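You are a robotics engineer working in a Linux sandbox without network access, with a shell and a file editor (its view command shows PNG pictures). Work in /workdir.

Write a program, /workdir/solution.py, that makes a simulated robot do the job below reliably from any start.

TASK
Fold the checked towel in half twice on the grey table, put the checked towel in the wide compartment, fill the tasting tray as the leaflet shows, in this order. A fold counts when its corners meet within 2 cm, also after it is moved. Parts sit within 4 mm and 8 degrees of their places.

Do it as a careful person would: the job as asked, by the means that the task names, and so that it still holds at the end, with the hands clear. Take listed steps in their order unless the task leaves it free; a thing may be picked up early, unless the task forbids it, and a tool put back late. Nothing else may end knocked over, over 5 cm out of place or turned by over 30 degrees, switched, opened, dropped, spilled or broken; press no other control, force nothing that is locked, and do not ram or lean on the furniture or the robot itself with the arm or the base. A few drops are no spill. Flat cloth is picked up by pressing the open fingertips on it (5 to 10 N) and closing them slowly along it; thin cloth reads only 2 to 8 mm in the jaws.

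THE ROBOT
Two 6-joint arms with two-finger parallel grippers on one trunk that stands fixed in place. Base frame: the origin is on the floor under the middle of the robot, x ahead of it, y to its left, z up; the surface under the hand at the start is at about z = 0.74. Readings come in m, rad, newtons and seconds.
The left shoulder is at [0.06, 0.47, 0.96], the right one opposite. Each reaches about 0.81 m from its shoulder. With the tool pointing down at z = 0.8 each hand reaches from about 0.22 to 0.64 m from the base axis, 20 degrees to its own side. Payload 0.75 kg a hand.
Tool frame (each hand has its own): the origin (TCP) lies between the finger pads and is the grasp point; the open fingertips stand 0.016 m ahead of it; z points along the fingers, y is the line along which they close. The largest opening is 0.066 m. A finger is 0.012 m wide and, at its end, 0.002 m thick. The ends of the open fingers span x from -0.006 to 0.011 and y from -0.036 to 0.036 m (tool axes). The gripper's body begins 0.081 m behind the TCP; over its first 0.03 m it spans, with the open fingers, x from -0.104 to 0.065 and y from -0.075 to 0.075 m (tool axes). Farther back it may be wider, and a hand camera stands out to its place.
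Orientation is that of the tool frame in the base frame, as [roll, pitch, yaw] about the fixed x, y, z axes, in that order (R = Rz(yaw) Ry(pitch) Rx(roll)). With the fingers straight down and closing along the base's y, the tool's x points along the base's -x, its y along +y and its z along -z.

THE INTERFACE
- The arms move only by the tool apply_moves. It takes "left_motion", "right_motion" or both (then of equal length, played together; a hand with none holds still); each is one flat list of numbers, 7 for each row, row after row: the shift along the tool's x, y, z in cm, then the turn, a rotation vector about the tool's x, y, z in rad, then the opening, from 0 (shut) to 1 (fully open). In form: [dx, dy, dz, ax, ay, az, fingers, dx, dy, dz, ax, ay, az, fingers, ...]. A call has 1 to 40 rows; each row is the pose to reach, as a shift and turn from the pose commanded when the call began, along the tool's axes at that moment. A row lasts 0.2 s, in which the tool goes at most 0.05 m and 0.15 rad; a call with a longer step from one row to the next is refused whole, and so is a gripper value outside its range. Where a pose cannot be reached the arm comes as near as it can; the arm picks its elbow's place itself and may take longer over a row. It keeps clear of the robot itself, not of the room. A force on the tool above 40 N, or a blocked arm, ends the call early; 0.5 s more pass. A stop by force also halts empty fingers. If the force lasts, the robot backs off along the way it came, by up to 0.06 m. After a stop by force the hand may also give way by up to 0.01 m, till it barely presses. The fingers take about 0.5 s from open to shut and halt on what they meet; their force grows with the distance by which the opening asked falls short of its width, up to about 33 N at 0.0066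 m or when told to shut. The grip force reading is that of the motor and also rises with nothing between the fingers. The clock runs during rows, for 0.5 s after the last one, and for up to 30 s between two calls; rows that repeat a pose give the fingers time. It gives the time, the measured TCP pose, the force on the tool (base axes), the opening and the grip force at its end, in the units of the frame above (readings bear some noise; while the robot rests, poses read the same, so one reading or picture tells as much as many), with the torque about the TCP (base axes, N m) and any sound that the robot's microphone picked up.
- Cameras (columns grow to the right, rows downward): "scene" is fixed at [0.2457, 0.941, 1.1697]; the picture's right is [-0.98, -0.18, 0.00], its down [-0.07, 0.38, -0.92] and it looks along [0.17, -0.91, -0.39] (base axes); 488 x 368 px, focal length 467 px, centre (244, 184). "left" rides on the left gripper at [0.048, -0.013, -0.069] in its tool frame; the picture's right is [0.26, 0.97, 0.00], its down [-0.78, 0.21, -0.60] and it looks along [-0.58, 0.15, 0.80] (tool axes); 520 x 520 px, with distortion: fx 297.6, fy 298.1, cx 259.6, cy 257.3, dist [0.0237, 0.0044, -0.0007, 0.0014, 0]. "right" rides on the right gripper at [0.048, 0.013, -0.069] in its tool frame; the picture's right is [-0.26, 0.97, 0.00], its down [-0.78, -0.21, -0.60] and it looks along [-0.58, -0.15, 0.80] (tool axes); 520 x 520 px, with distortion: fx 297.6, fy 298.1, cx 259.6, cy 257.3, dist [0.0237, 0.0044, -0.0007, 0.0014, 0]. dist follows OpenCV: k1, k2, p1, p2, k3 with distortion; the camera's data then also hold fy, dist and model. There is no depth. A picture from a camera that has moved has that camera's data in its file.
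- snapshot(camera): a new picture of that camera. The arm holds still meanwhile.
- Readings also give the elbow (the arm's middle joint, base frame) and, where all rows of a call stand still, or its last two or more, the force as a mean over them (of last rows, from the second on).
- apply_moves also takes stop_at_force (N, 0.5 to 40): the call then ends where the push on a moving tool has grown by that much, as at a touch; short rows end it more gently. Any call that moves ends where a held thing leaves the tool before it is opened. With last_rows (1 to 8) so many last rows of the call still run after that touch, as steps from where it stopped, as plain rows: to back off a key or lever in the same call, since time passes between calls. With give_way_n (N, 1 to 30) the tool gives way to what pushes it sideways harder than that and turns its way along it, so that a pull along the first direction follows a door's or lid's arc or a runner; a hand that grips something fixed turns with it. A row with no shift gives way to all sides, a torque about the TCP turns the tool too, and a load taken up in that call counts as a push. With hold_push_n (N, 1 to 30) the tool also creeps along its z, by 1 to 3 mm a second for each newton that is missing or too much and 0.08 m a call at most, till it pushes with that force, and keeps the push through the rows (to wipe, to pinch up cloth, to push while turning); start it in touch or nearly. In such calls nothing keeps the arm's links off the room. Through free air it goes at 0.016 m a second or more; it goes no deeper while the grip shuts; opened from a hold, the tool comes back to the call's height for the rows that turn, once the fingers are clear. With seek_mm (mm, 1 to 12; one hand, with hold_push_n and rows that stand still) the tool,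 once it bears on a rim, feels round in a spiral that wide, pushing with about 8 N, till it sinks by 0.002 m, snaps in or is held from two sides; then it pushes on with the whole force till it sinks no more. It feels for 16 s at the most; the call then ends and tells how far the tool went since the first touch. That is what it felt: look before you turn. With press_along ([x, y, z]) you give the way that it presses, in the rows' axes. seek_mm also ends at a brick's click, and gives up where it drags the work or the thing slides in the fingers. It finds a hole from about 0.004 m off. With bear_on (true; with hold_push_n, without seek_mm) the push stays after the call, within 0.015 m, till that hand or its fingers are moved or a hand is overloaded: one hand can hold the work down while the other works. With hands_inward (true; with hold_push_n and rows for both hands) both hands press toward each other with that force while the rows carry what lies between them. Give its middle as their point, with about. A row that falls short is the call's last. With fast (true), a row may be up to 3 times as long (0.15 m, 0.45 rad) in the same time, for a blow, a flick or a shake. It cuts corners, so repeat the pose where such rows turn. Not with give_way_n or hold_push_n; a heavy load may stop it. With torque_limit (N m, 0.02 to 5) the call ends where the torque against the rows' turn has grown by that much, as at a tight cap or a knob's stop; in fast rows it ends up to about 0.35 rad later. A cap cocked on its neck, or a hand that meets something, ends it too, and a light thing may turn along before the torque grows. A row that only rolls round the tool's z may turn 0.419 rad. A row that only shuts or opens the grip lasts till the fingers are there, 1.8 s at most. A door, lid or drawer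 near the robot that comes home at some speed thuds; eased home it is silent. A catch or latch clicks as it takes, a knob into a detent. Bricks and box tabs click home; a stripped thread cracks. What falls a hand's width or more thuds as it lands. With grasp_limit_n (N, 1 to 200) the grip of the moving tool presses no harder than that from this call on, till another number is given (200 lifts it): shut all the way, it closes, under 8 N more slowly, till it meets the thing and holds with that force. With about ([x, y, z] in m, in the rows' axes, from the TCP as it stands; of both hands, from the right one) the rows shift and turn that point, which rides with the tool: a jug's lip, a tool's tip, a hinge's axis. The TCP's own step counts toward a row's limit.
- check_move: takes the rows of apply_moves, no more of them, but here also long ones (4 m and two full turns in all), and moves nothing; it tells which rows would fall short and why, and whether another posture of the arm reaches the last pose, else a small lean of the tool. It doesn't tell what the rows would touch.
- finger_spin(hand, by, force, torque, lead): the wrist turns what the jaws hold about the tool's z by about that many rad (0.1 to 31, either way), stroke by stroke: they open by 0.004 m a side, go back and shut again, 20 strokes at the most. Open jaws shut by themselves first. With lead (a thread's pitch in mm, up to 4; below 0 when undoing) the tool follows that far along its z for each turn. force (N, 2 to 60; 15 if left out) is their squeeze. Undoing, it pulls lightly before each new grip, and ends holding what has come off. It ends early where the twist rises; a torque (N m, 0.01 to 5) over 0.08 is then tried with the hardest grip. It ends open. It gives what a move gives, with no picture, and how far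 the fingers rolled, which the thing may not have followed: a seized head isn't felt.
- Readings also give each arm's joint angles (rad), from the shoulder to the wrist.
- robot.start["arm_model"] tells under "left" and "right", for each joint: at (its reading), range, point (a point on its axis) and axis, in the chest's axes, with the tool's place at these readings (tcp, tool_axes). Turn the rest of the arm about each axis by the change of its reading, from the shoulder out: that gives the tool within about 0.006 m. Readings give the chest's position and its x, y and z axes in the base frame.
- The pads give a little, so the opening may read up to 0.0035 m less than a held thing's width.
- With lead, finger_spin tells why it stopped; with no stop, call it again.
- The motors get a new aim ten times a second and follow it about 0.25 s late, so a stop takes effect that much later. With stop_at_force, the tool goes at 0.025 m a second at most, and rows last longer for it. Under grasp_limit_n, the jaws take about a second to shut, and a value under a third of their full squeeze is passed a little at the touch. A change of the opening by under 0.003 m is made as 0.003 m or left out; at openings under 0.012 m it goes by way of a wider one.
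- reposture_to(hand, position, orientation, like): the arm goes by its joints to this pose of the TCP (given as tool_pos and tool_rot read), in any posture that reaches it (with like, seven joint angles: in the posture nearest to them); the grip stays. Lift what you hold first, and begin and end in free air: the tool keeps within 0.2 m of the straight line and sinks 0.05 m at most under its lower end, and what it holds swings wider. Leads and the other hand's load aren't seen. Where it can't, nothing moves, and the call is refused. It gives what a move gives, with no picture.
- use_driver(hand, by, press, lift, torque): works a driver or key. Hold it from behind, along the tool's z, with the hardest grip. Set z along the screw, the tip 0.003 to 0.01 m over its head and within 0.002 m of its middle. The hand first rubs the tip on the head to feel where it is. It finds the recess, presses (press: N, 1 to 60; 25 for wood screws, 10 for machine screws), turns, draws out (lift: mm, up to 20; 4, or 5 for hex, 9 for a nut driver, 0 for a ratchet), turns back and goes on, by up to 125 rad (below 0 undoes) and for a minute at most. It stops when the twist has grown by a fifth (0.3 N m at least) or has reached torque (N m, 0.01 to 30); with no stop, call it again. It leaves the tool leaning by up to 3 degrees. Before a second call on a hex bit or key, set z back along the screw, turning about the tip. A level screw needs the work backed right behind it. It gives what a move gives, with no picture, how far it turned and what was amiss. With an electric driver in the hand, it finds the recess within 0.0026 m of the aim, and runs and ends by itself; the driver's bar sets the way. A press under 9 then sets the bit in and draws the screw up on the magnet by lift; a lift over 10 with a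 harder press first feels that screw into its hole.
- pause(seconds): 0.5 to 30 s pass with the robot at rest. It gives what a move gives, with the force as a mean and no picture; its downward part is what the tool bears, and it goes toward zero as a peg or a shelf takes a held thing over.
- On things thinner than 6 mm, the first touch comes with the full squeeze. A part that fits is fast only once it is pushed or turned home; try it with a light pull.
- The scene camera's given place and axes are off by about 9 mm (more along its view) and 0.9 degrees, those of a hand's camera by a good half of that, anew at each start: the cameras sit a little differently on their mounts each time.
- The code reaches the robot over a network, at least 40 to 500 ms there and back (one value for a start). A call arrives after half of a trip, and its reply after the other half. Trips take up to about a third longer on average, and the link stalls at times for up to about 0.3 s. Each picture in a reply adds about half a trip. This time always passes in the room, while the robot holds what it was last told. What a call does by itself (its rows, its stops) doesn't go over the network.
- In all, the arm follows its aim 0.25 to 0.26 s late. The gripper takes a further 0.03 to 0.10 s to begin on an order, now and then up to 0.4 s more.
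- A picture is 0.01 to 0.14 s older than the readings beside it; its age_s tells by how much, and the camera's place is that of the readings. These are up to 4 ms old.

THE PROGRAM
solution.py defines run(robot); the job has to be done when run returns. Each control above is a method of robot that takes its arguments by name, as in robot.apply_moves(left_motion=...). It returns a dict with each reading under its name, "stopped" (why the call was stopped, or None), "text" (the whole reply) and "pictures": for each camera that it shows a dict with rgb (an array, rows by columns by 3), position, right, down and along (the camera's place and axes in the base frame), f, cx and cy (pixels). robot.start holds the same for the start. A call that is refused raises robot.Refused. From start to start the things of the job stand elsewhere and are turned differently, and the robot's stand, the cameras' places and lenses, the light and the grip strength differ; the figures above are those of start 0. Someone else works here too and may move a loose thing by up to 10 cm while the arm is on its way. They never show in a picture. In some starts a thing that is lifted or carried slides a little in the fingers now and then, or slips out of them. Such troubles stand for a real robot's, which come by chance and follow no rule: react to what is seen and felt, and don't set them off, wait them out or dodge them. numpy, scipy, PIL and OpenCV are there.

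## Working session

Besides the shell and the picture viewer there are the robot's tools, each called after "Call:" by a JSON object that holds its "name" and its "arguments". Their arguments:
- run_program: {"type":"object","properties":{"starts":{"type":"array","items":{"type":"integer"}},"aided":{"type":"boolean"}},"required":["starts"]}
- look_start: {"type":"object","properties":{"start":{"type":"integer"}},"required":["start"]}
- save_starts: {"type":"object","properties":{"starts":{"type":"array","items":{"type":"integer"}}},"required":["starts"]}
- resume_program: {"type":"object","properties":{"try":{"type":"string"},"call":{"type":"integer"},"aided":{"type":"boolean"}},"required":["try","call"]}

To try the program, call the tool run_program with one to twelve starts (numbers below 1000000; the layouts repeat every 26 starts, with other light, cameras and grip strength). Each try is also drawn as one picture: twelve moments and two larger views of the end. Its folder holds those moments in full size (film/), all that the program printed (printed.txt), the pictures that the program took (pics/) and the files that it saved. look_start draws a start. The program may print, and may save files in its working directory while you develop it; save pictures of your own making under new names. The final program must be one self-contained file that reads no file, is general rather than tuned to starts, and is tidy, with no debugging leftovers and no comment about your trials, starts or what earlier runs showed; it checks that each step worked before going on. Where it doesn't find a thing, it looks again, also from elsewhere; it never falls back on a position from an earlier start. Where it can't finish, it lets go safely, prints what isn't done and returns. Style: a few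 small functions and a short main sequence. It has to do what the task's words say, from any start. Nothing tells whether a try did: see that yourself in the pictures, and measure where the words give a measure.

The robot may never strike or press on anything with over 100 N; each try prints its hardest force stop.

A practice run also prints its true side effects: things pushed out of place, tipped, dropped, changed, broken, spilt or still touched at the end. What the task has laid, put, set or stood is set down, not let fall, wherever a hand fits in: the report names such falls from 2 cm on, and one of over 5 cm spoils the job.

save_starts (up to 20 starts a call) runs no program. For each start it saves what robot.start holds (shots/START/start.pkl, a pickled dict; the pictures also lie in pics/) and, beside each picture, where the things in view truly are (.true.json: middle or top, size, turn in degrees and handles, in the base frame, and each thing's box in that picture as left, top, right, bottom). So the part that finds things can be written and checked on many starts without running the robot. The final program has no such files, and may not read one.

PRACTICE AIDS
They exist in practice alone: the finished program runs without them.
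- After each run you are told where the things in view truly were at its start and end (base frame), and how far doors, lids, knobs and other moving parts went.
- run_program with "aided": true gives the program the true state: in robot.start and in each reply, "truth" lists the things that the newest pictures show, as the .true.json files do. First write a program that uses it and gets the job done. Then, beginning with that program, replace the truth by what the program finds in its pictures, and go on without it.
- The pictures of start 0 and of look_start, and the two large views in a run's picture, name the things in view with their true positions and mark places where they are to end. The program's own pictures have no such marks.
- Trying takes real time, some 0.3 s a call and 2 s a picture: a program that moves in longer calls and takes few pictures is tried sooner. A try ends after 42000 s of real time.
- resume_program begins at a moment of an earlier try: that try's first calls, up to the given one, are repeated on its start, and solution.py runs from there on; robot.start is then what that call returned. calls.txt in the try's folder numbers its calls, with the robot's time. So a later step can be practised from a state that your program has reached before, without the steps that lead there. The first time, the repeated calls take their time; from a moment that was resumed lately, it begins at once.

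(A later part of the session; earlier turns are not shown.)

```bash
cd /workdir/dev; cat parts/p2_view.py parts/p3_towel.py parts/p4_survey.py parts/p5_checks.py
```

```text
# ---------------------------------------------------------------- pictures

def camera_pose(picture):
    axes = np.array([picture["right"], picture["down"], picture["along"]], float).T
    return pose(turn(angle_of(axes)), np.array(picture["position"], float))


class View:
    """A picture of a hand's camera, with the true pose of the camera and the tool."""

    def __init__(self, picture, arm):
        self.rgb, self.arm = picture["rgb"], arm
        self.lens = np.array([[picture["f"], 0, picture["cx"]], [0, picture["fy"], picture["cy"]], [0, 0, 1.0]])
        self.distortion = np.array(picture["dist"], float)
        self.joints, self.reading, self.width = arm.joints, arm.reading, arm.width
        self.stated = camera_pose(picture)
        self.logs = cv2.GaussianBlur(np.log(self.rgb.astype(np.float32) + 25), (0, 0), 0.8)
        self.update()

    def update(self, offsets=None):
        """Work out the true poses from the arm's calibration."""
        arm = self.arm
        self.tool = arm.correction(self.joints, arm.offsets if offsets is None else offsets) @ self.reading
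        self.camera = self.tool @ arm.mount @ arm.remount

    def project(self, points, camera=None):
        camera = self.camera if camera is None else camera
        local = (np.asarray(points, float) - camera[:3, 3]) @ camera[:3, :3]
        x, y = (np.clip(local[..., k] / np.maximum(local[..., 2], 1e-3), -3, 3) for k in (0, 1))
        k1, k2, p1, p2, _ = self.distortion
        r2 = x * x + y * y
        radial = 1 + k1 * r2 + k2 * r2 * r2
        bent = np.stack([x * radial + 2 * p1 * x * y + p2 * (r2 + 2 * x * x),
                         y * radial + p1 * (r2 + 2 * y * y) + 2 * p2 * x * y], -1)
        return bent * np.diag(self.lens)[:2] + self.lens[:2, 2]

    def rays(self, pixels):
        flat = cv2.undistortPoints(np.asarray(pixels, float).reshape(-1, 1, 2), self.lens, self.distortion)
        return np.c_[flat[:, 0], np.ones(len(flat))] @ self.camera[:3, :3].T

    def ground(self, pixels, z):
        """Where these pixels lie if they are at height z."""
        rays, eye = self.rays(pixels), self.camera[:3, 3]
        return eye + rays * ((z - eye[2]) / np.minimum(rays[:, 2], -1e-3))[:, None]

    def clear(self, margin=8):
        """Mask of the pixels that the hand's own fingers leave free."""
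        mask = np.zeros(self.rgb.shape[:2], np.uint8)
        for side in (-1, 1):
            shape = FINGER_HULL * [1, side, 1] + [0, side * self.width / 2, 0]
            shape = (shape[:, None] + (shape[None] - shape[:, None]) * np.linspace(0, 1, 5)[:, None, None, None])
            outline = self.project(place(self.tool, shape.reshape(-1, 3)))
            cv2.fillConvexPoly(mask, cv2.convexHull(outline.astype(np.int32)), 1)
        mask[[0, -1]] = mask[:, [0, -1]] = 1
        return cv2.dilate(mask, cv2.getStructuringElement(cv2.MORPH_ELLIPSE, (2 * margin + 1,) * 2)) == 0

    def plan(self, grid, image):
        """`image` as it appears at the 3-D points of `grid`."""
        pixels = self.project(grid).astype(np.float32)
        return cv2.remap(image, pixels[..., 0], pixels[..., 1], cv2.INTER_LINEAR)

    def edges(self, pixels, normals, span):
        """For each pixel, how far along its normal the strongest edge nearby lies, and its strength."""
        along = np.arange(-span - 1, span + 1.01, 0.5)
        across = normals[:, ::-1] * [-1, 1]
        profile = 0
        for aside in (-1.5, 0, 1.5):
            spots = (pixels[:, None] + across[:, None] * aside + normals[:, None] * along[:, None]).astype(np.float32)
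            profile += cv2.remap(self.logs, spots[..., 0], spots[..., 1], cv2.INTER_LINEAR,
                                 borderMode=cv2.BORDER_REPLICATE) / 3
        slope = norm(profile[:, 2:] - profile[:, :-2])
        before, here, after, along = slope[:, :-2], slope[:, 1:-1], slope[:, 2:], along[2:-2]
        score = np.where((here >= before) & (here >= after), here, 0) * np.exp(-0.8 * (along / span) ** 2)
        best = np.arange(len(pixels)), score.argmax(1)
        a, b, c = before[best], here[best], after[best]
        return along[best[1]] + np.clip(0.25 * (a - c) / np.minimum(a - 2 * b + c, -1e-6), -0.25, 0.25), score[best]

    def outline(self, points, tangents):
        """Pixels and picture normals of points on 3-D edges."""
        pixels = self.project(points)
        return pixels, unit(self.project(points + 1e-4 * tangents) - pixels)[:, ::-1] * [1, -1]

    def fit(self, shape, start, spread, spans, mask=None):
        """Move the numbers of `shape` (giving edge points and tangents) until it lies on the picture's edges.

        `spread` tells how far each number may be off. Gives the numbers and the share of points that fit.
        """
        start, spread = np.array(start, float), np.array(spread, float)
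        numbers, share = start.copy(), 0.0
        for span in spans:
            pixels, normals = self.outline(*shape(numbers))
            seen = inside(np.ones(self.rgb.shape[:2], bool) if mask is None else mask, pixels)
            if seen.sum() < 12:
                return numbers, 0.0
            pixels, normals = pixels[seen], normals[seen]
            gaps, strength = self.edges(pixels, normals, span)
            slopes = np.stack([((self.project(shape(numbers + 1e-3 * step)[0][seen]) - pixels) * normals).sum(1)
                               for step in np.diag(spread)], 1) * 1e3
            change, noise = np.zeros(len(start)), 0.25 * span
            for _ in range(5):
                weights = (strength > 0.02) / (noise ** 2 + (gaps - slopes @ change) ** 2) / 4
                change = np.linalg.solve(slopes.T @ (slopes * weights[:, None]) + np.eye(len(start)),
                                         slopes.T @ (gaps * weights) - (numbers - start) / spread)
            numbers = numbers + change * spread
            share = np.mean((abs(gaps - slopes @ change) < 0.9) & (strength > 0.02))
        return numbers, share


def inside(mask, pixels):
    """Which pixels lie on the mask."""
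    cols, rows = np.moveaxis(np.round(pixels).astype(int), -1, 0)
    within = (cols >= 0) & (rows >= 0) & (cols < mask.shape[1]) & (rows < mask.shape[0])
    return within & mask[rows * within, cols * within]


def segment(start, end, count):
    start, end = np.array(start, float), np.array(end, float)
    return start + (end - start) * ((np.arange(count) + 0.5) / count)[:, None], np.tile(unit(end - start), (count, 1))


def joined(edges):
    return tuple(np.vstack(part) for part in zip(*edges))


def moved(frame, edges):
    return place(frame, edges[0]), edges[1] @ frame[:3, :3].T


def table_grid(low, high, z, cell):
    x, y = np.meshgrid(np.arange(low[0], high[0], cell), np.arange(low[1], high[1], cell), indexing="ij")
    return np.stack([x, y, np.full_like(x, z)], -1)


# ---------------------------------------------------------------- calibration

FINGER_HULL = np.array([[0.0084, 0, 0.016], [-0.0013, 0, 0.016], [0.0084, 0.0025, 0.016], [-0.0213, 0.0052, -0.04],
                        [0.0156, 0.0176, -0.02], [0.021, 0.031, -0.04], [0.021, 0.0052, -0.04],
                        [-0.026, 0.006, -0.06], [0.021, 0.031, -0.06]])
CLOTH = TABLE + 0.002     # height of the flat towel's face
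CHECK = 0.05              # spacing of its dark squares


def finger_edges(width):
    """The outline of both fingertips in the tool frame."""
    edges = []
    for side in (-1, 1):
        corner = lambda x, y, z: (x, side * (width / 2 - 0.0002 + y), z)
        edges += [segment(corner(0.0074, 0, 0.0159), corner(-0.0003, 0, 0.0159), 10),
                  segment(corner(-0.00125, 0, 0.0159), corner(-0.0213, 0.0054, -0.04), 20),
                  segment(corner(0.0084, 0.0023, 0.0159), corner(0.0156, 0.0176, -0.02), 20)]
    return joined(edges)


def calibrate_mount(views):
    """Find how the camera sits on its hand from where the open fingers appear in its pictures."""
    view, arm = views[0], views[0].arm
    own = view.logs
    view.logs = np.mean([v.logs for v in views], 0)
    edges = moved(np.linalg.inv(arm.mount), finger_edges(view.width))
    shape = lambda six: moved(view.camera @ np.linalg.inv(nudge(six)), edges)
    steps = np.arange(-0.016, 0.0161, 0.001)
    shifts = np.stack(np.meshgrid(steps[6:-6], steps[6:-6], steps), -1).reshape(-1, 3)
    pixels, normals = view.project(edges[0] - shifts[:, None], np.eye(4)), view.outline(*shape(np.zeros(6)))[1]
    grey = cv2.GaussianBlur(view.logs.max(2), (0, 0), 1.5)
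    sides = [cv2.remap(grey, *np.moveaxis(pixels + way * normals, -1, 0).astype(np.float32), cv2.INTER_LINEAR,
                       borderMode=cv2.BORDER_REPLICATE) for way in (-4, 4)]
    start = np.r_[0, 0, 0, shifts[np.minimum(abs(sides[0] - sides[1]), 0.6).mean(1).argmax()]]
    six, share = view.fit(shape, start, [0.006] * 3 + [0.005] * 3, (8, 6, 4, 3, 3))
    view.logs = own
    if share < 0.6:
        raise Failed(f"the {arm.name} camera does not show its fingers")
    arm.remount = nudge(six)
    for v in views:
        v.update()


def dark_squares(view, z=CLOTH):
    """Pixels of the towel's dark blue squares, taken to lie at height z."""
    foot, cell = view.camera[:2, 3], 0.001
    reach = min(0.42, 1.7 * (view.camera[2, 3] - z))
    grid = table_grid(foot - reach, foot + reach, z, cell)
    logs, seen = view.plan(grid, view.logs), view.plan(grid, view.clear().astype(np.float32)) > 0.99
    seen &= (grid - view.camera[:3, 3]) @ view.camera[:3, 2] > 0.03
    blob = lambda image: cv2.GaussianBlur(image, (0, 0), 3.0)
    ring = lambda image: cv2.GaussianBlur(image, (0, 0), 9.0)
    red, blue = logs[..., 0].copy(), logs[..., 2] - logs[..., 0]
    score, tint = ring(red) - blob(red), blob(blue) - ring(blue)
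    peaks = (score == ndimage.maximum_filter(score, 21)) & (score > 0.12) & (tint > 0.05)
    peaks &= ndimage.minimum_filter(seen, 27, mode="constant")
    sharp, spots = cv2.GaussianBlur(blue - red, (0, 0), 1.0), []
    for i, j in np.argwhere(peaks):
        patch = sharp[i - 11:i + 12, j - 11:j + 12]
        top, rim = np.median(patch[8:15, 8:15]), np.percentile(np.r_[patch[[0, -1]].ravel(), patch[:, [0, -1]].ravel()], 85)
        weight = np.clip((patch - rim) / max(top - rim, 1e-3) * 4 - 1.5, 0, 1)
        if 110 < weight.sum() < 290:
            spots.append(grid[i, j] + np.r_[(np.array(ndimage.center_of_mass(weight)) - 11) * cell, 0])
    return view.project(np.reshape(spots, (-1, 3)))


def number_squares(spots):
    """Row and column of each of these squares in their largest patch (nan for strays); all as complex numbers."""
    gaps = spots[None] - spots[:, None]
    near = abs(abs(gaps) - CHECK) < 0.013
    gaps = gaps * np.exp(-1j * np.angle(np.sum(gaps[near] ** 4)) / 4) / CHECK
    steps = np.round(gaps)
    linked = near & (abs(gaps - steps) < 0.25)
    numbers = np.full(len(spots), np.nan, complex)
    if linked.any():
        queue = [linked.sum(1).argmax()]
        numbers[queue[0]] = 0
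        for known in queue:
            for other in np.flatnonzero(linked[known] & np.isnan(numbers)):
                numbers[other] = numbers[known] + steps[known, other]
                queue.append(other)
    return numbers


def means(values, groups):
    return (np.bincount(groups, values.real) + 1j * np.bincount(groups, values.imag)) / np.bincount(groups)


def calibrate_joints(arms, views):
    """Find the joints' offsets that make all pictures agree on the flat towel's squares.

    Gives the squares' rows and columns, their places, and how often each was seen.
    """
    sightings = []
    for view in views:
        pixels = dark_squares(view)
        numbers = number_squares(flat(view.ground(pixels, CLOTH))) if len(pixels) > 5 else np.array([np.nan])
        if np.isfinite(numbers).sum() > 5:
            sightings.append((view, pixels[np.isfinite(numbers)], numbers[np.isfinite(numbers)]))
    if any(sum(view.arm is arm for view, _, _ in sightings) < 4 for arm in arms):
        raise Failed("the towel is not to be seen")
    mounts = [arm.remount for arm in arms]
    which = np.concatenate([np.full(len(pixels), k) for k, (_, pixels, _) in enumerate(sightings)])
    numbers = np.concatenate([numbers for _, _, numbers in sightings])

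    def spots(guess):
        for arm, mount, nine in zip(arms, mounts, guess.reshape(-1, 9)):
            tips = place(np.linalg.inv(arm.mount @ mount), TIP)
            arm.offsets = nine[:6] * np.radians([1, 1, 1, 2, 2, 2])
            arm.remount = mount @ pose(turn(0.005 * nine[6:]), tips, tips)
        for view in views:
            view.update()
        return np.concatenate([flat(view.ground(pixels, CLOTH)) for view, pixels, _ in sightings])

    def off_grid(places, numbers, groups):
        """How far squares lie off a regular grid that each group may shift; and that grid's step."""
        places, numbers = places - means(places, groups)[groups], numbers - means(numbers, groups)[groups]
        step = CHECK * np.exp(1j * np.angle(np.vdot(numbers, places)))
        return places - step * numbers, step

    guess, _ = best_fit(lambda guess: off_grid(spots(guess), numbers, which)[0].view(float) / 0.005, 9 * len(arms), 3)
    places = spots(guess)
    places /= off_grid(places, numbers, which)[1]
    origin = np.angle(np.exp(2j * np.pi * places.view(float).reshape(-1, 2)).sum(0)).view(complex) / (2 * np.pi)
    keys, square = np.unique(np.round(places - origin), return_inverse=True)
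    noise = np.concatenate([0.0002 + 0.001 * norm(view.ground(pixels, CLOTH) - view.camera[:3, 3])
                            for view, pixels, _ in sightings])

    def residuals(guess):
        places = spots(guess)
        middles = means(places, square)
        return np.r_[(places - middles[square]) / noise,
                     off_grid(middles, keys, np.zeros(len(keys), int))[0] / 0.005].view(float)

    guess, left = best_fit(residuals, 9 * len(arms), 7)
    if np.percentile(abs(left), 90) > 3:
        raise Failed("the pictures of the towel do not agree")
    return keys, means(spots(guess), square), np.bincount(square)


# ---------------------------------------------------------------- the towel

TOWEL = 0.30 + 0.40j      # its length away from the robot and across; places on it are complex numbers as well


def stripes_at(views, sheet, spots, across):
    """How much darker the towel is on these spots of its stripes than `across` from them."""
    contrasts = []
    for view in views:
        clear = view.clear()
        trios = [view.project(np.c_[p.real, p.imag, np.full(len(p), CLOTH)])
                 for p in (sheet(spots + way * across) for way in (0, -1, 1))]
        seen = np.all([inside(clear, pixels) for pixels in trios], 0)
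        on, one, other = (view.logs[tuple(np.round(pixels[seen]).astype(int).T[::-1])][:, 0] for pixels in trios)
        contrasts += list(np.minimum(one, other) - on)
    return np.median(contrasts) if contrasts else 0.0


def smooth_map(sources, targets, reach=0.07):
    """A smooth function through the plane that takes the sources to the targets."""
    def mapping(spots):
        out = []
        for spot in np.ravel(spots):
            gaps = sources - spot
            weights = 1 / (1 + (abs(gaps) / reach) ** 3)
            basis = np.c_[np.ones(len(gaps)), gaps.real, gaps.imag] * weights[:, None]
            out.append(np.linalg.lstsq(basis, targets * weights, rcond=None)[0][0])
        return np.reshape(out, np.shape(spots))
    return mapping


def map_towel(views, keys, places, counts):
    """A function from places on the flat towel (0 is its near right corner) to places on the table."""
    size = np.round(TOWEL / CHECK)
    within = lambda first: ((keys - first).real >= 0) & ((keys - first).real < size.real) & \
                           ((keys - first).imag >= 0) & ((keys - first).imag < size.imag)
    first = max((a + 1j * b for a in set(keys.real) for b in set(keys.imag)), key=lambda f: counts[within(f)].sum())
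    good = within(first)
    if len(set(keys[good].real)) < size.real or len(set(keys[good].imag)) < size.imag:
        raise Failed("only a part of the towel is to be seen")
    spots = (keys[good] - first) * CHECK
    sheet, margin = smooth_map(spots, places[good]), 0
    for along, across, length, count in ((1, 1j, TOWEL.real, size.imag), (1j, 1, TOWEL.imag, size.real)):
        row = across * CHECK * np.arange(1, count - 1)
        before, after = (stripes_at(views, sheet, row + along * beyond, across * CHECK / 2)
                         for beyond in (-CHECK / 2, length - CHECK / 2))
        margin += along * (0.007 if after > before else CHECK - 0.007)
    return smooth_map(spots + margin, places[good])


def survey_towel(arms):
    """Look at the towel from several sides with both hands, calibrate the arms on it, and map it."""
    def look_from(tilt, heading, ahead, aside, z):
        spot = lambda arm: at([centre.real + ahead, centre.imag + arm.side * aside], z)
        move({arm: arm.nearest(pose(aim(tilt, -arm.side * heading), spot(arm))) for arm in arms})
        return [arm.look() for arm in arms]

    centre = 0.45 + 0j
    views = look_from(-15, 0, -0.12, 0.14, 1.0)
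    spots = np.concatenate([flat(view.ground(dark_squares(view), CLOTH)) for view in views])
    if len(spots) > 10:
        centre = np.clip(np.median(spots.real), 0.36, 0.54) + 1j * np.clip(np.median(spots.imag), -0.05, 0.05)
    for station in ((-10, -25, -0.10, 0.12, 0.91), (25, 30, -0.08, 0.13, 0.90), (-10, 95, 0.03, 0.22, 0.94),
                    (20, 75, -0.04, 0.36, 0.95), (-20, 30, -0.06, 0.15, 0.93)):
        views += look_from(*station)
    for arm in arms:
        calibrate_mount([view for view in views if view.arm is arm])
    sheet = map_towel(views, *calibrate_joints(arms, views))
    for arm in arms:
        arm.goal = arm.tool
    return sheet


CELL = 0.002


def stripe_plan(views, grid):
    """How much darker and bluer than its surroundings each point of the grid looks, and how well it is seen."""
    total, weight = np.zeros((2, *grid.shape[:2]), np.float32)
    for view in views:
        logs = view.plan(grid, view.logs)
        seen = view.plan(grid, view.clear().astype(np.float32)) > 0.99
        seen &= (grid - view.camera[:3, 3]) @ view.camera[:3, 2] > 0.03
        if seen.sum() < 100:
            continue
        black = logs.max(2) < np.percentile(logs.max(2)[seen], 70) - 0.85
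        wooden = logs[..., 0] - logs[..., 2] > np.median((logs[..., 0] - logs[..., 2])[seen]) + 0.35
        seen = (seen & ~ndimage.binary_dilation(black | wooden, iterations=2)).astype(np.float32)
        blur = lambda image, by: cv2.GaussianBlur(image * seen, (0, 0), by) / (cv2.GaussianBlur(seen, (0, 0), by) + 1e-4)
        tone = logs[..., 2] - 1.5 * logs[..., 0]
        total += seen * np.clip((blur(tone, 1) - blur(tone, 9)) / 0.15, -1.5, 3)
        weight += seen
    return total / np.maximum(weight, 1), np.minimum(weight, 1)


def find_checks(views, corner, way, span, margin, z, reach=0.03, turns=8, plane=np.eye(4)):
    """Find a flat piece of the towel's pattern near where its `corner` and its direction `way` are expected.

    The piece covers the places corner + way * (a + 1j * b) between the two complex numbers of `span`; a dark square
    lies at a + 1j * b = `margin`. Gives corner, way, and the share of the piece that is seen and fits.
    """
    middle = (span[0] + span[1]) / 2
    half = int(abs(span[1] - middle) / CELL) + 2
    more = int(reach / CELL)
    steps = CELL * np.arange(-half - more, half + more + 1)
    offsets = steps[:, None] + 1j * steps[None]
    places = corner + way * middle + offsets
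    stripes, seen = stripe_plan(views, place(plane, np.stack([places.real, places.imag, 0 * places.real + z], -1)))
    stripe = lambda t: np.clip((0.007 - abs((t + CHECK / 2) % CHECK - CHECK / 2)) / 0.005 + 0.5, 0, 1)
    best = (-np.inf,)
    for turned in way * np.exp(1j * np.radians(np.arange(-turns, turns + 0.1, 1.0))):
        own = offsets[more:-more, more:-more] / turned
        within = (abs(own.real) < abs((span[1] - middle).real)) & (abs(own.imag) < abs((span[1] - middle).imag))
        one, other = stripe((own + middle - margin).real), stripe((own + middle - margin).imag)
        model = (within * (one + other + one * other - 0.64)).astype(np.float32)
        score = cv2.matchTemplate(stripes, model, cv2.TM_CCORR) - 0.3 * cv2.matchTemplate(seen, model ** 2, cv2.TM_CCORR)
        i, j = np.unravel_index(score.argmax(), score.shape)
        found = places[i + half, j + half] - turned * middle, turned, score[i, j] / (0.7 * (model ** 2).sum())
        best = max(best, (score[i, j], found), key=lambda pair: pair[0])
    return best[1]
```

Call:
{"name": "run_program", "arguments": {"starts": [0,1,2,4,7,8,10,11,12,16,3,9], "aided": true}}

```text
start 0: the program ran to its end; ended at 177 s after 115 calls; force stops 0; side effects: none; picture: runs/020_start0/film.png
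truly, at the start (base frame, m): checked towel middle [0.386, 0.019, 0.741], its own corners [[0.231, -0.188, 0.741], [0.532, -0.186, 0.741], [0.535, 0.216, 0.741], [0.233, 0.214, 0.742]], 100% lying open; grey table top [0.585, -0.05, 0.74], turned -90.0 degrees; wide compartment top [0.41, -0.396, 0.748], turned -90.0 degrees; honey pot middle [0.7, 0.238, 0.77], turned 88.0 degrees; honey dipper middle [0.509, 0.302, 0.803], turned -83.0 degrees; pot lid middle [0.434, 0.385, 0.753], turned 16.0 degrees; pale honey jar middle [0.325, 0.314, 0.765], turned 99.0 degrees; amber honey jar middle [0.415, 0.292, 0.765], turned 18.0 degrees; dark honey jar middle [0.494, 0.485, 0.765], turned 90.0 degrees; tasting tray middle [0.41, -0.355, 0.755], turned -90.0 degrees; dipper stand middle [0.509, 0.302, 0.755], turned -83.0 degrees
truly, at the end (base frame, m): checked towel middle [0.412, -0.375, 0.757], its own corners [[0.347, -0.349, 0.757], [0.323, -0.336, 0.753], [0.404, -0.216, 0.763], [0.41, -0.219, 0.763]], 36% lying open; grey table top [0.585, -0.05, 0.74], turned -90.0 degrees; wide compartment top [0.41, -0.396, 0.748], turned -90.0 degrees; honey pot middle [0.7, 0.238, 0.77], turned 88.0 degrees; honey dipper middle [0.509, 0.302, 0.803], turned -83.0 degrees; pot lid middle [0.434, 0.385, 0.753], turned 16.0 degrees; pale honey jar middle [0.325, 0.314, 0.765], turned 99.0 degrees; amber honey jar middle [0.415, 0.292, 0.765], turned 18.0 degrees; dark honey jar middle [0.494, 0.485, 0.765], turned 90.0 degrees; tasting tray middle [0.41, -0.355, 0.755], turned -90.0 degrees; dipper stand middle [0.509, 0.302, 0.755], turned -83.0 degrees

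start 1: the program ran to its end; ended at 225 s after 145 calls; force stops 0; side effects: none; picture: runs/020_start1/film.png
truly, at the start (base frame, m): checked towel middle [0.48, 0.02, 0.741], its own corners [[0.328, -0.19, 0.741], [0.629, -0.183, 0.741], [0.625, 0.22, 0.741], [0.324, 0.213, 0.742]], 100% lying open; grey table top [0.585, -0.05, 0.74], turned -90.0 degrees; wide compartment top [0.41, -0.396, 0.748], turned -90.0 degrees; honey pot middle [0.614, 0.449, 0.77], turned -18.0 degrees; honey dipper middle [0.644, 0.265, 0.803], turned -70.0 degrees; pot lid middle [0.452, 0.298, 0.753], turned -119.0 degrees; pale honey jar middle [0.333, 0.37, 0.765], turned 72.0 degrees; amber honey jar middle [0.756, 0.31, 0.765], turned 130.0 degrees; dark honey jar middle [0.284, 0.282, 0.765], turned 132.0 degrees; tasting tray middle [0.41, -0.355, 0.755], turned -90.0 degrees; folded teal t-shirt middle [0.44, 1.047, 0.771], turned -89.0 degrees
truly, at the end (base frame, m): checked towel middle [0.428, -0.06, 0.746], its own corners [[0.466, 0.014, 0.747], [0.467, 0.008, 0.752], [0.426, 0.01, 0.742], [0.435, 0.015, 0.741]], 23% lying open; grey table top [0.585, -0.05, 0.74], turned -90.0 degrees; wide compartment top [0.41, -0.396, 0.748], turned -90.0 degrees; honey pot middle [0.614, 0.449, 0.77], turned -18.0 degrees; honey dipper middle [0.644, 0.265, 0.803], turned -70.0 degrees; pale honey jar middle [0.333, 0.37, 0.765], turned 72.0 degrees; amber honey jar middle [0.756, 0.31, 0.765], turned 130.0 degrees; dark honey jar middle [0.284, 0.282, 0.765], turned 132.0 degrees; tasting tray middle [0.41, -0.355, 0.755], turned -90.0 degrees; dipper stand middle [0.644, 0.265, 0.755], turned -70.0 degrees

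start 2: the program ran to its end; ended at 20 s after 18 calls; force stops 0; side effects: none; picture: runs/020_start2/film.png
truly, at the start (base frame, m): checked towel middle [0.42, 0.031, 0.741], its own corners [[0.262, -0.174, 0.741], [0.563, -0.177, 0.741], [0.572, 0.226, 0.741], [0.27, 0.229, 0.742]], 100% lying open; grey table top [0.585, -0.05, 0.74], turned -90.0 degrees; wide compartment top [0.41, -0.396, 0.748], turned -90.0 degrees; honey pot middle [0.365, 0.304, 0.77], turned -171.0 degrees; honey dipper middle [0.666, 0.231, 0.803], turned -117.0 degrees; pot lid middle [0.309, 0.447, 0.753], turned 61.0 degrees; pale honey jar middle [0.483, 0.307, 0.765], turned 149.0 degrees; amber honey jar middle [0.667, 0.34, 0.765], turned 56.0 degrees; dark honey jar middle [0.457, 0.492, 0.765], turned 52.0 degrees; tasting tray middle [0.41, -0.355, 0.755], turned -90.0 degrees; folded teal t-shirt middle [0.44, 1.047, 0.771], turned -89.0 degrees; folded teal t-shirt middle [0.432, 1.05, 0.75], turned -91.0 degrees
truly, at the end (base frame, m): checked towel middle [0.42, 0.031, 0.741], its own corners [[0.262, -0.174, 0.741], [0.563, -0.177, 0.741], [0.572, 0.226, 0.741], [0.27, 0.229, 0.742]], 100% lying open; grey table top [0.585, -0.05, 0.74], turned -90.0 degrees; wide compartment top [0.41, -0.396, 0.748], turned -90.0 degrees; honey pot middle [0.365, 0.304, 0.77], turned -171.0 degrees; honey dipper middle [0.666, 0.231, 0.803], turned -117.0 degrees; pot lid middle [0.309, 0.447, 0.753], turned 61.0 degrees; pale honey jar middle [0.483, 0.307, 0.765], turned 149.0 degrees; amber honey jar middle [0.667, 0.34, 0.765], turned 56.0 degrees; dark honey jar middle [0.457, 0.492, 0.765], turned 52.0 degrees; tasting tray middle [0.41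, -0.355, 0.755], turned -90.0 degrees; dipper stand middle [0.666, 0.231, 0.755], turned -117.0 degrees

start 4: the program ran to its end; ended at 224 s after 141 calls; force stops 0; side effects: none; picture: runs/020_start4/film.png
truly, at the start (base frame, m): checked towel middle [0.462, 0.022, 0.741], its own corners [[0.3, -0.18, 0.741], [0.601, -0.188, 0.741], [0.617, 0.215, 0.741], [0.316, 0.223, 0.742]], 100% lying open; grey table top [0.585, -0.05, 0.74], turned -90.0 degrees; wide compartment top [0.41, -0.396, 0.748], turned -90.0 degrees; honey pot middle [0.474, 0.424, 0.77], turned -62.0 degrees; honey dipper middle [0.674, 0.144, 0.803], turned -103.0 degrees; pot lid middle [0.487, 0.31, 0.753], turned 34.0 degrees; pale honey jar middle [0.394, 0.392, 0.765], turned -95.0 degrees; amber honey jar middle [0.397, 0.304, 0.765], turned -113.0 degrees; dark honey jar middle [0.296, 0.408, 0.765], turned -2.0 degrees; dipper stand middle [0.674, 0.144, 0.755], turned -103.0 degrees; tasting tray middle [0.41, -0.355, 0.755], turned -90.0 degrees
truly, at the end (base frame, m): checked towel middle [0.404, -0.411, 0.758], its own corners [[0.397, -0.339, 0.756], [0.503, -0.394, 0.761], [0.422, -0.32, 0.749], [0.436, -0.322, 0.749]], 19% lying open; grey table top [0.585, -0.05, 0.74], turned -90.0 degrees; wide compartment top [0.41, -0.396, 0.748], turned -90.0 degrees; honey pot middle [0.474, 0.424, 0.77], turned -62.0 degrees; honey dipper middle [0.674, 0.144, 0.803], turned -103.0 degrees; pot lid middle [0.487, 0.31, 0.753], turned 34.0 degrees; pale honey jar middle [0.394, 0.392, 0.765], turned -95.0 degrees; amber honey jar middle [0.397, 0.304, 0.765], turned -113.0 degrees; dark honey jar middle [0.296, 0.408, 0.765], turned -2.0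 degrees; tasting tray middle [0.41, -0.355, 0.755], turned -90.0 degrees; dipper stand middle [0.674, 0.144, 0.755], turned -103.0 degrees; tray leaflet middle [0.728, -0.188, 0.873], turned -89.0 degrees

start 7: the program ran to its end; ended at 237 s after 144 calls; force stops 0; side effects: none; picture: runs/020_start7/film.png
truly, at the start (base frame, m): checked towel middle [0.385, 0.02, 0.741], its own corners [[0.222, -0.181, 0.741], [0.523, -0.191, 0.741], [0.541, 0.211, 0.741], [0.24, 0.221, 0.742]], 100% lying open; grey table top [0.585, -0.05, 0.74], turned -90.0 degrees; wide compartment top [0.41, -0.396, 0.748], turned -90.0 degrees; honey pot middle [0.682, 0.295, 0.77], turned -131.0 degrees; honey dipper middle [0.577, 0.281, 0.803], turned -73.0 degrees; pot lid middle [0.525, 0.463, 0.753], turned 140.0 degrees; pale honey jar middle [0.265, 0.456, 0.765], turned -29.0 degrees; amber honey jar middle [0.281, 0.349, 0.765], turned -156.0 degrees; dark honey jar middle [0.52, 0.371, 0.765], turned 172.0 degrees; tasting tray middle [0.41, -0.355, 0.755], turned -90.0 degrees; tray leaflet middle [0.746, -0.07, 0.873], turned -106.0 degrees; folded teal t-shirt middle [0.44, 1.047, 0.771], turned -89.0 degrees; folded teal t-shirt middle [0.432, 1.05, 0.75], turned -91.0 degrees
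truly, at the end (base frame, m): checked towel middle [0.415, -0.081, 0.749], its own corners [[0.312, -0.047, 0.762], [0.467, -0.034, 0.758], [0.305, 0.01, 0.741], [0.305, 0.001, 0.741]], 27% lying open; grey table top [0.585, -0.05, 0.74], turned -90.0 degrees; wide compartment top [0.41, -0.396, 0.748], turned -90.0 degrees; honey pot middle [0.682, 0.295, 0.77], turned -131.0 degrees; honey dipper middle [0.577, 0.281, 0.803], turned -73.0 degrees; pot lid middle [0.525, 0.463, 0.753], turned 140.0 degrees; pale honey jar middle [0.265, 0.456, 0.765], turned -29.0 degrees; amber honey jar middle [0.281, 0.349, 0.765], turned -156.0 degrees; dark honey jar middle [0.52, 0.371, 0.765], turned 172.0 degrees; tasting tray middle [0.41, -0.355, 0.755], turned -90.0 degrees; dipper stand middle [0.577, 0.281, 0.755], turned -73.0 degrees

start 8: the program ran to its end; ended at 191 s after 129 calls; force stops 0; side effects: none; picture: runs/020_start8/film.png
truly, at the start (base frame, m): checked towel middle [0.38, 0.028, 0.741], its own corners [[0.225, -0.179, 0.741], [0.526, -0.177, 0.741], [0.529, 0.225, 0.741], [0.227, 0.223, 0.742]], 100% lying open; grey table top [0.585, -0.05, 0.74], turned -90.0 degrees; wide compartment top [0.41, -0.396, 0.748], turned -90.0 degrees; honey pot middle [0.63, 0.374, 0.77], turned 82.0 degrees; honey dipper middle [0.668, 0.259, 0.803], turned -72.0 degrees; pot lid middle [0.385, 0.382, 0.753], turned -141.0 degrees; pale honey jar middle [0.503, 0.323, 0.765], turned 35.0 degrees; amber honey jar middle [0.291, 0.337, 0.765], turned -97.0 degrees; dark honey jar middle [0.299, 0.424, 0.765], turned 160.0 degrees; tasting tray middle [0.41, -0.355, 0.755], turned -90.0 degrees; folded teal t-shirt middle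 [0.44, 1.047, 0.771], turned -89.0 degrees; folded teal t-shirt middle [0.432, 1.05, 0.75], turned -91.0 degrees
truly, at the end (base frame, m): checked towel middle [0.428, -0.385, 0.756], its own corners [[0.515, -0.302, 0.753], [0.405, -0.323, 0.757], [0.314, -0.345, 0.751], [0.31, -0.347, 0.749]], 27% lying open; grey table top [0.585, -0.05, 0.74], turned -90.0 degrees; wide compartment top [0.41, -0.396, 0.748], turned -90.0 degrees; honey pot middle [0.63, 0.374, 0.77], turned 82.0 degrees; pot lid middle [0.385, 0.382, 0.753], turned -141.0 degrees; pale honey jar middle [0.503, 0.323, 0.765], turned 35.0 degrees; amber honey jar middle [0.291, 0.337, 0.765], turned -97.0 degrees; dark honey jar middle [0.299, 0.424, 0.765], turned 160.0 degrees; tasting tray middle [0.41, -0.355, 0.755], turned -90.0 degrees; dipper stand middle [0.668, 0.259, 0.755], turned -72.0 degrees

start 10: the program ran to its end; ended at 230 s after 141 calls; force stops 1, the hardest at 48 N; side effects: none; picture: runs/020_start10/film.png
truly, at the start (base frame, m): checked towel middle [0.452, 0.021, 0.741], its own corners [[0.284, -0.176, 0.741], [0.585, -0.193, 0.741], [0.613, 0.209, 0.741], [0.312, 0.226, 0.742]], 100% lying open; grey table top [0.585, -0.05, 0.74], turned -90.0 degrees; wide compartment top [0.41, -0.396, 0.748], turned -90.0 degrees; honey pot middle [0.518, 0.412, 0.77], turned 23.0 degrees; honey dipper middle [0.709, 0.218, 0.803], turned -79.0 degrees; pot lid middle [0.411, 0.337, 0.753], turned -27.0 degrees; pale honey jar middle [0.432, 0.421, 0.765], turned -64.0 degrees; amber honey jar middle [0.3, 0.295, 0.765], turned 69.0 degrees; dark honey jar middle [0.354, 0.461, 0.765], turned -122.0 degrees; tasting tray middle [0.41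, -0.355, 0.755], turned -90.0 degrees
truly, at the end (base frame, m): checked towel middle [0.405, -0.393, 0.757], its own corners [[0.401, -0.31, 0.763], [0.413, -0.31, 0.764], [0.364, -0.32, 0.75], [0.368, -0.32, 0.749]], 22% lying open; grey table top [0.585, -0.05, 0.74], turned -90.0 degrees; wide compartment top [0.41, -0.41, 0.748], turned -88.0 degrees; honey pot middle [0.518, 0.412, 0.77], turned 23.0 degrees; honey dipper middle [0.709, 0.218, 0.803], turned -79.0 degrees; pot lid middle [0.411, 0.337, 0.753], turned -27.0 degrees; pale honey jar middle [0.432, 0.421, 0.765], turned -64.0 degrees; amber honey jar middle [0.3, 0.295, 0.765], turned 69.0 degrees; dark honey jar middle [0.354, 0.461, 0.765], turned -122.0 degrees; tasting tray middle [0.409, -0.369, 0.755], turned -88.0 degrees; dipper stand middle [0.709, 0.218, 0.755], turned -79.0 degrees

start 11: the program ran to its end; ended at 232 s after 141 calls; force stops 0; side effects: none; picture: runs/020_start11/film.png
truly, at the start (base frame, m): checked towel middle [0.427, 0.018, 0.741], its own corners [[0.266, -0.185, 0.741], [0.568, -0.191, 0.741], [0.581, 0.211, 0.741], [0.28, 0.217, 0.742]], 100% lying open; grey table top [0.585, -0.05, 0.74], turned -90.0 degrees; wide compartment top [0.41, -0.396, 0.748], turned -90.0 degrees; honey pot middle [0.707, 0.265, 0.77], turned 35.0 degrees; honey dipper middle [0.589, 0.307, 0.803], turned -94.0 degrees; pot lid middle [0.451, 0.29, 0.753], turned -8.0 degrees; pale honey jar middle [0.381, 0.463, 0.765], turned -114.0 degrees; amber honey jar middle [0.36, 0.35, 0.765], turned 134.0 degrees; dark honey jar middle [0.257, 0.417, 0.765], turned 152.0 degrees; dipper stand middle [0.589, 0.307, 0.755], turned -94.0 degrees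; tasting tray middle [0.41, -0.355, 0.755], turned -90.0 degrees; tray leaflet middle [0.73, -0.164, 0.873], turned -95.0 degrees
truly, at the end (base frame, m): checked towel middle [0.401, -0.389, 0.758], its own corners [[0.388, -0.315, 0.754], [0.414, -0.315, 0.756], [0.447, -0.275, 0.776], [0.446, -0.282, 0.77]], 25% lying open; grey table top [0.585, -0.05, 0.74], turned -90.0 degrees; wide compartment top [0.41, -0.396, 0.748], turned -90.0 degrees; honey pot middle [0.707, 0.265, 0.77], turned 35.0 degrees; honey dipper middle [0.589, 0.307, 0.803], turned -94.0 degrees; pot lid middle [0.451, 0.29, 0.753], turned -8.0 degrees; pale honey jar middle [0.381, 0.463, 0.765], turned -114.0 degrees; amber honey jar middle [0.36, 0.35, 0.765], turned 134.0 degrees; dark honey jar middle [0.257, 0.417, 0.765], turned 152.0 degrees; tasting tray middle [0.41, -0.355, 0.755], turned -90.0 degrees; dipper stand middle [0.589, 0.307, 0.755], turned -94.0 degrees; tray leaflet middle [0.73, -0.164, 0.873], turned -95.0 degrees

start 12: the program ran to its end; ended at 206 s after 143 calls; force stops 1, the hardest at 45 N; side effects: none; picture: runs/020_start12/film.png
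truly, at the start (base frame, m): checked towel middle [0.43, 0.017, 0.741], its own corners [[0.268, -0.185, 0.741], [0.569, -0.193, 0.741], [0.585, 0.209, 0.741], [0.284, 0.217, 0.742]], 100% lying open; grey table top [0.585, -0.05, 0.74], turned -90.0 degrees; wide compartment top [0.41, -0.396, 0.748], turned -90.0 degrees; honey pot middle [0.705, 0.286, 0.77], turned -153.0 degrees; honey dipper middle [0.655, 0.168, 0.803], turned -121.0 degrees; pot lid middle [0.473, 0.356, 0.753], turned 59.0 degrees; pale honey jar middle [0.351, 0.438, 0.765], turned 7.0 degrees; amber honey jar middle [0.562, 0.395, 0.765], turned -128.0 degrees; dark honey jar middle [0.337, 0.318, 0.765], turned -52.0 degrees; tasting tray middle [0.41, -0.355, 0.755], turned -90.0 degrees; dipper stand middle [0.655, 0.168, 0.755], turned -121.0 degrees
truly, at the end (base frame, m): checked towel middle [0.404, -0.4, 0.755], its own corners [[0.331, -0.329, 0.755], [0.309, -0.326, 0.749], [0.343, -0.301, 0.76], [0.347, -0.298, 0.761]], 27% lying open; grey table top [0.585, -0.05, 0.74], turned -90.0 degrees; wide compartment top [0.41, -0.397, 0.748], turned -90.0 degrees; honey pot middle [0.705, 0.286, 0.77], turned -153.0 degrees; honey dipper middle [0.655, 0.168, 0.803], turned -121.0 degrees; pot lid middle [0.473, 0.356, 0.753], turned 59.0 degrees; pale honey jar middle [0.351, 0.438, 0.765], turned 7.0 degrees; amber honey jar middle [0.562, 0.395, 0.765], turned -128.0 degrees; dark honey jar middle [0.337, 0.318, 0.765], turned -52.0 degrees; tasting tray middle [0.41, -0.356, 0.755], turned -90.0 degrees; dipper stand middle [0.655, 0.168, 0.755], turned -121.0 degrees

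start 16: the program ran to its end; ended at 210 s after 115 calls; force stops 0; side effects: none; picture: runs/020_start16/film.png
truly, at the start (base frame, m): checked towel middle [0.42, 0.031, 0.741], its own corners [[0.262, -0.174, 0.741], [0.563, -0.177, 0.741], [0.572, 0.226, 0.741], [0.27, 0.229, 0.742]], 100% lying open; grey table top [0.585, -0.05, 0.74], turned -90.0 degrees; wide compartment top [0.41, -0.396, 0.748], turned -90.0 degrees; honey pot middle [0.335, 0.293, 0.77], turned -9.0 degrees; honey dipper middle [0.671, 0.173, 0.803], turned -52.0 degrees; pot lid middle [0.465, 0.32, 0.753], turned -61.0 degrees; pale honey jar middle [0.68, 0.457, 0.765], turned -27.0 degrees; amber honey jar middle [0.389, 0.493, 0.765], turned 122.0 degrees; dark honey jar middle [0.316, 0.402, 0.765], turned 35.0 degrees; dipper stand middle [0.671, 0.173, 0.755], turned -52.0 degrees; tasting tray middle [0.41, -0.355, 0.755], turned -90.0 degrees
truly, at the end (base frame, m): checked towel middle [0.415, -0.396, 0.758], its own corners [[0.381, -0.334, 0.755], [0.366, -0.327, 0.758], [0.33, -0.326, 0.751], [0.335, -0.323, 0.749]], 23% lying open; grey table top [0.585, -0.05, 0.74], turned -90.0 degrees; wide compartment top [0.41, -0.396, 0.748], turned -90.0 degrees; honey pot middle [0.335, 0.293, 0.77], turned -9.0 degrees; honey dipper middle [0.671, 0.173, 0.803], turned -52.0 degrees; pale honey jar middle [0.68, 0.457, 0.765], turned -27.0 degrees; amber honey jar middle [0.389, 0.493, 0.765], turned 122.0 degrees; dark honey jar middle [0.316, 0.402, 0.765], turned 35.0 degrees; tasting tray middle [0.41, -0.355, 0.755], turned -90.0 degrees; dipper stand middle [0.671, 0.173, 0.755], turned -52.0 degrees; tray leaflet middle [0.746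, -0.191, 0.873], turned -79.0 degrees

start 3: the program ran to its end; ended at 224 s after 130 calls; force stops 0; side effects: none; picture: runs/020_start3/film.png
truly, at the start (base frame, m): checked towel middle [0.488, 0.018, 0.741], its own corners [[0.335, -0.191, 0.741], [0.637, -0.185, 0.741], [0.634, 0.217, 0.741], [0.333, 0.212, 0.742]], 100% lying open; grey table top [0.635, -0.05, 0.74], turned -90.0 degrees; wide compartment top [0.46, -0.396, 0.748], turned -90.0 degrees; honey pot middle [0.486, 0.451, 0.77], turned 77.0 degrees; honey dipper middle [0.536, 0.269, 0.803], turned -107.0 degrees; pot lid middle [0.63, 0.417, 0.753], turned 37.0 degrees; pale honey jar middle [0.763, 0.255, 0.765], turned -23.0 degrees; amber honey jar middle [0.444, 0.35, 0.765], turned -157.0 degrees; dark honey jar middle [0.79, 0.327, 0.765], turned 4.0 degrees; dipper stand middle [0.536, 0.269, 0.755], turned -107.0 degrees; tasting tray middle [0.46, -0.355, 0.755], turned -90.0 degrees
truly, at the end (base frame, m): checked towel middle [0.443, -0.397, 0.757], its own corners [[0.495, -0.393, 0.755], [0.505, -0.373, 0.757], [0.487, -0.323, 0.751], [0.483, -0.328, 0.749]], 22% lying open; grey table top [0.635, -0.05, 0.74], turned -90.0 degrees; wide compartment top [0.46, -0.396, 0.748], turned -90.0 degrees; honey pot middle [0.486, 0.451, 0.77], turned 77.0 degrees; honey dipper middle [0.536, 0.269, 0.803], turned -107.0 degrees; pot lid middle [0.63, 0.417, 0.753], turned 37.0 degrees; pale honey jar middle [0.763, 0.255, 0.765], turned -23.0 degrees; amber honey jar middle [0.444, 0.35, 0.765], turned -157.0 degrees; dark honey jar middle [0.79, 0.327, 0.765], turned 4.0 degrees; tasting tray middle [0.46, -0.355, 0.755], turned -90.0 degrees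; dipper stand middle [0.536, 0.269, 0.755], turned -107.0 degrees

start 9: the program ran to its end; ended at 223 s after 113 calls; force stops 0; side effects: none; picture: runs/020_start9/film.png
truly, at the start (base frame, m): checked towel middle [0.492, 0.026, 0.741], its own corners [[0.342, -0.185, 0.741], [0.644, -0.175, 0.741], [0.635, 0.227, 0.741], [0.334, 0.217, 0.742]], 100% lying open; grey table top [0.635, -0.05, 0.74], turned -90.0 degrees; wide compartment top [0.46, -0.396, 0.748], turned -90.0 degrees; honey pot middle [0.457, 0.305, 0.77], turned 117.0 degrees; honey dipper middle [0.745, 0.237, 0.803], turned -91.0 degrees; pot lid middle [0.557, 0.351, 0.753], turned 171.0 degrees; pale honey jar middle [0.63, 0.435, 0.765], turned 59.0 degrees; amber honey jar middle [0.382, 0.456, 0.765], turned -79.0 degrees; dark honey jar middle [0.334, 0.383, 0.765], turned -154.0 degrees; tasting tray middle [0.46, -0.355, 0.755], turned -90.0 degrees; dipper stand middle [0.745, 0.237, 0.755], turned -91.0 degrees
truly, at the end (base frame, m): checked towel middle [0.466, -0.39, 0.758], its own corners [[0.569, -0.35, 0.749], [0.469, -0.317, 0.775], [0.427, -0.315, 0.749], [0.409, -0.323, 0.749]], 22% lying open; grey table top [0.635, -0.05, 0.74], turned -90.0 degrees; wide compartment top [0.46, -0.396, 0.748], turned -90.0 degrees; honey pot middle [0.457, 0.305, 0.77], turned 117.0 degrees; honey dipper middle [0.745, 0.237, 0.803], turned -91.0 degrees; pot lid middle [0.557, 0.351, 0.753], turned 171.0 degrees; pale honey jar middle [0.63, 0.435, 0.765], turned 59.0 degrees; amber honey jar middle [0.382, 0.456, 0.765], turned -79.0 degrees; dark honey jar middle [0.334, 0.383, 0.765], turned -154.0 degrees; tasting tray middle [0.46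, -0.355, 0.755], turned -90.0 degrees; dipper stand middle [0.745, 0.237, 0.755], turned -91.0 degrees; tray leaflet middle [0.782, -0.237, 0.873], turned -83.0 degrees
```

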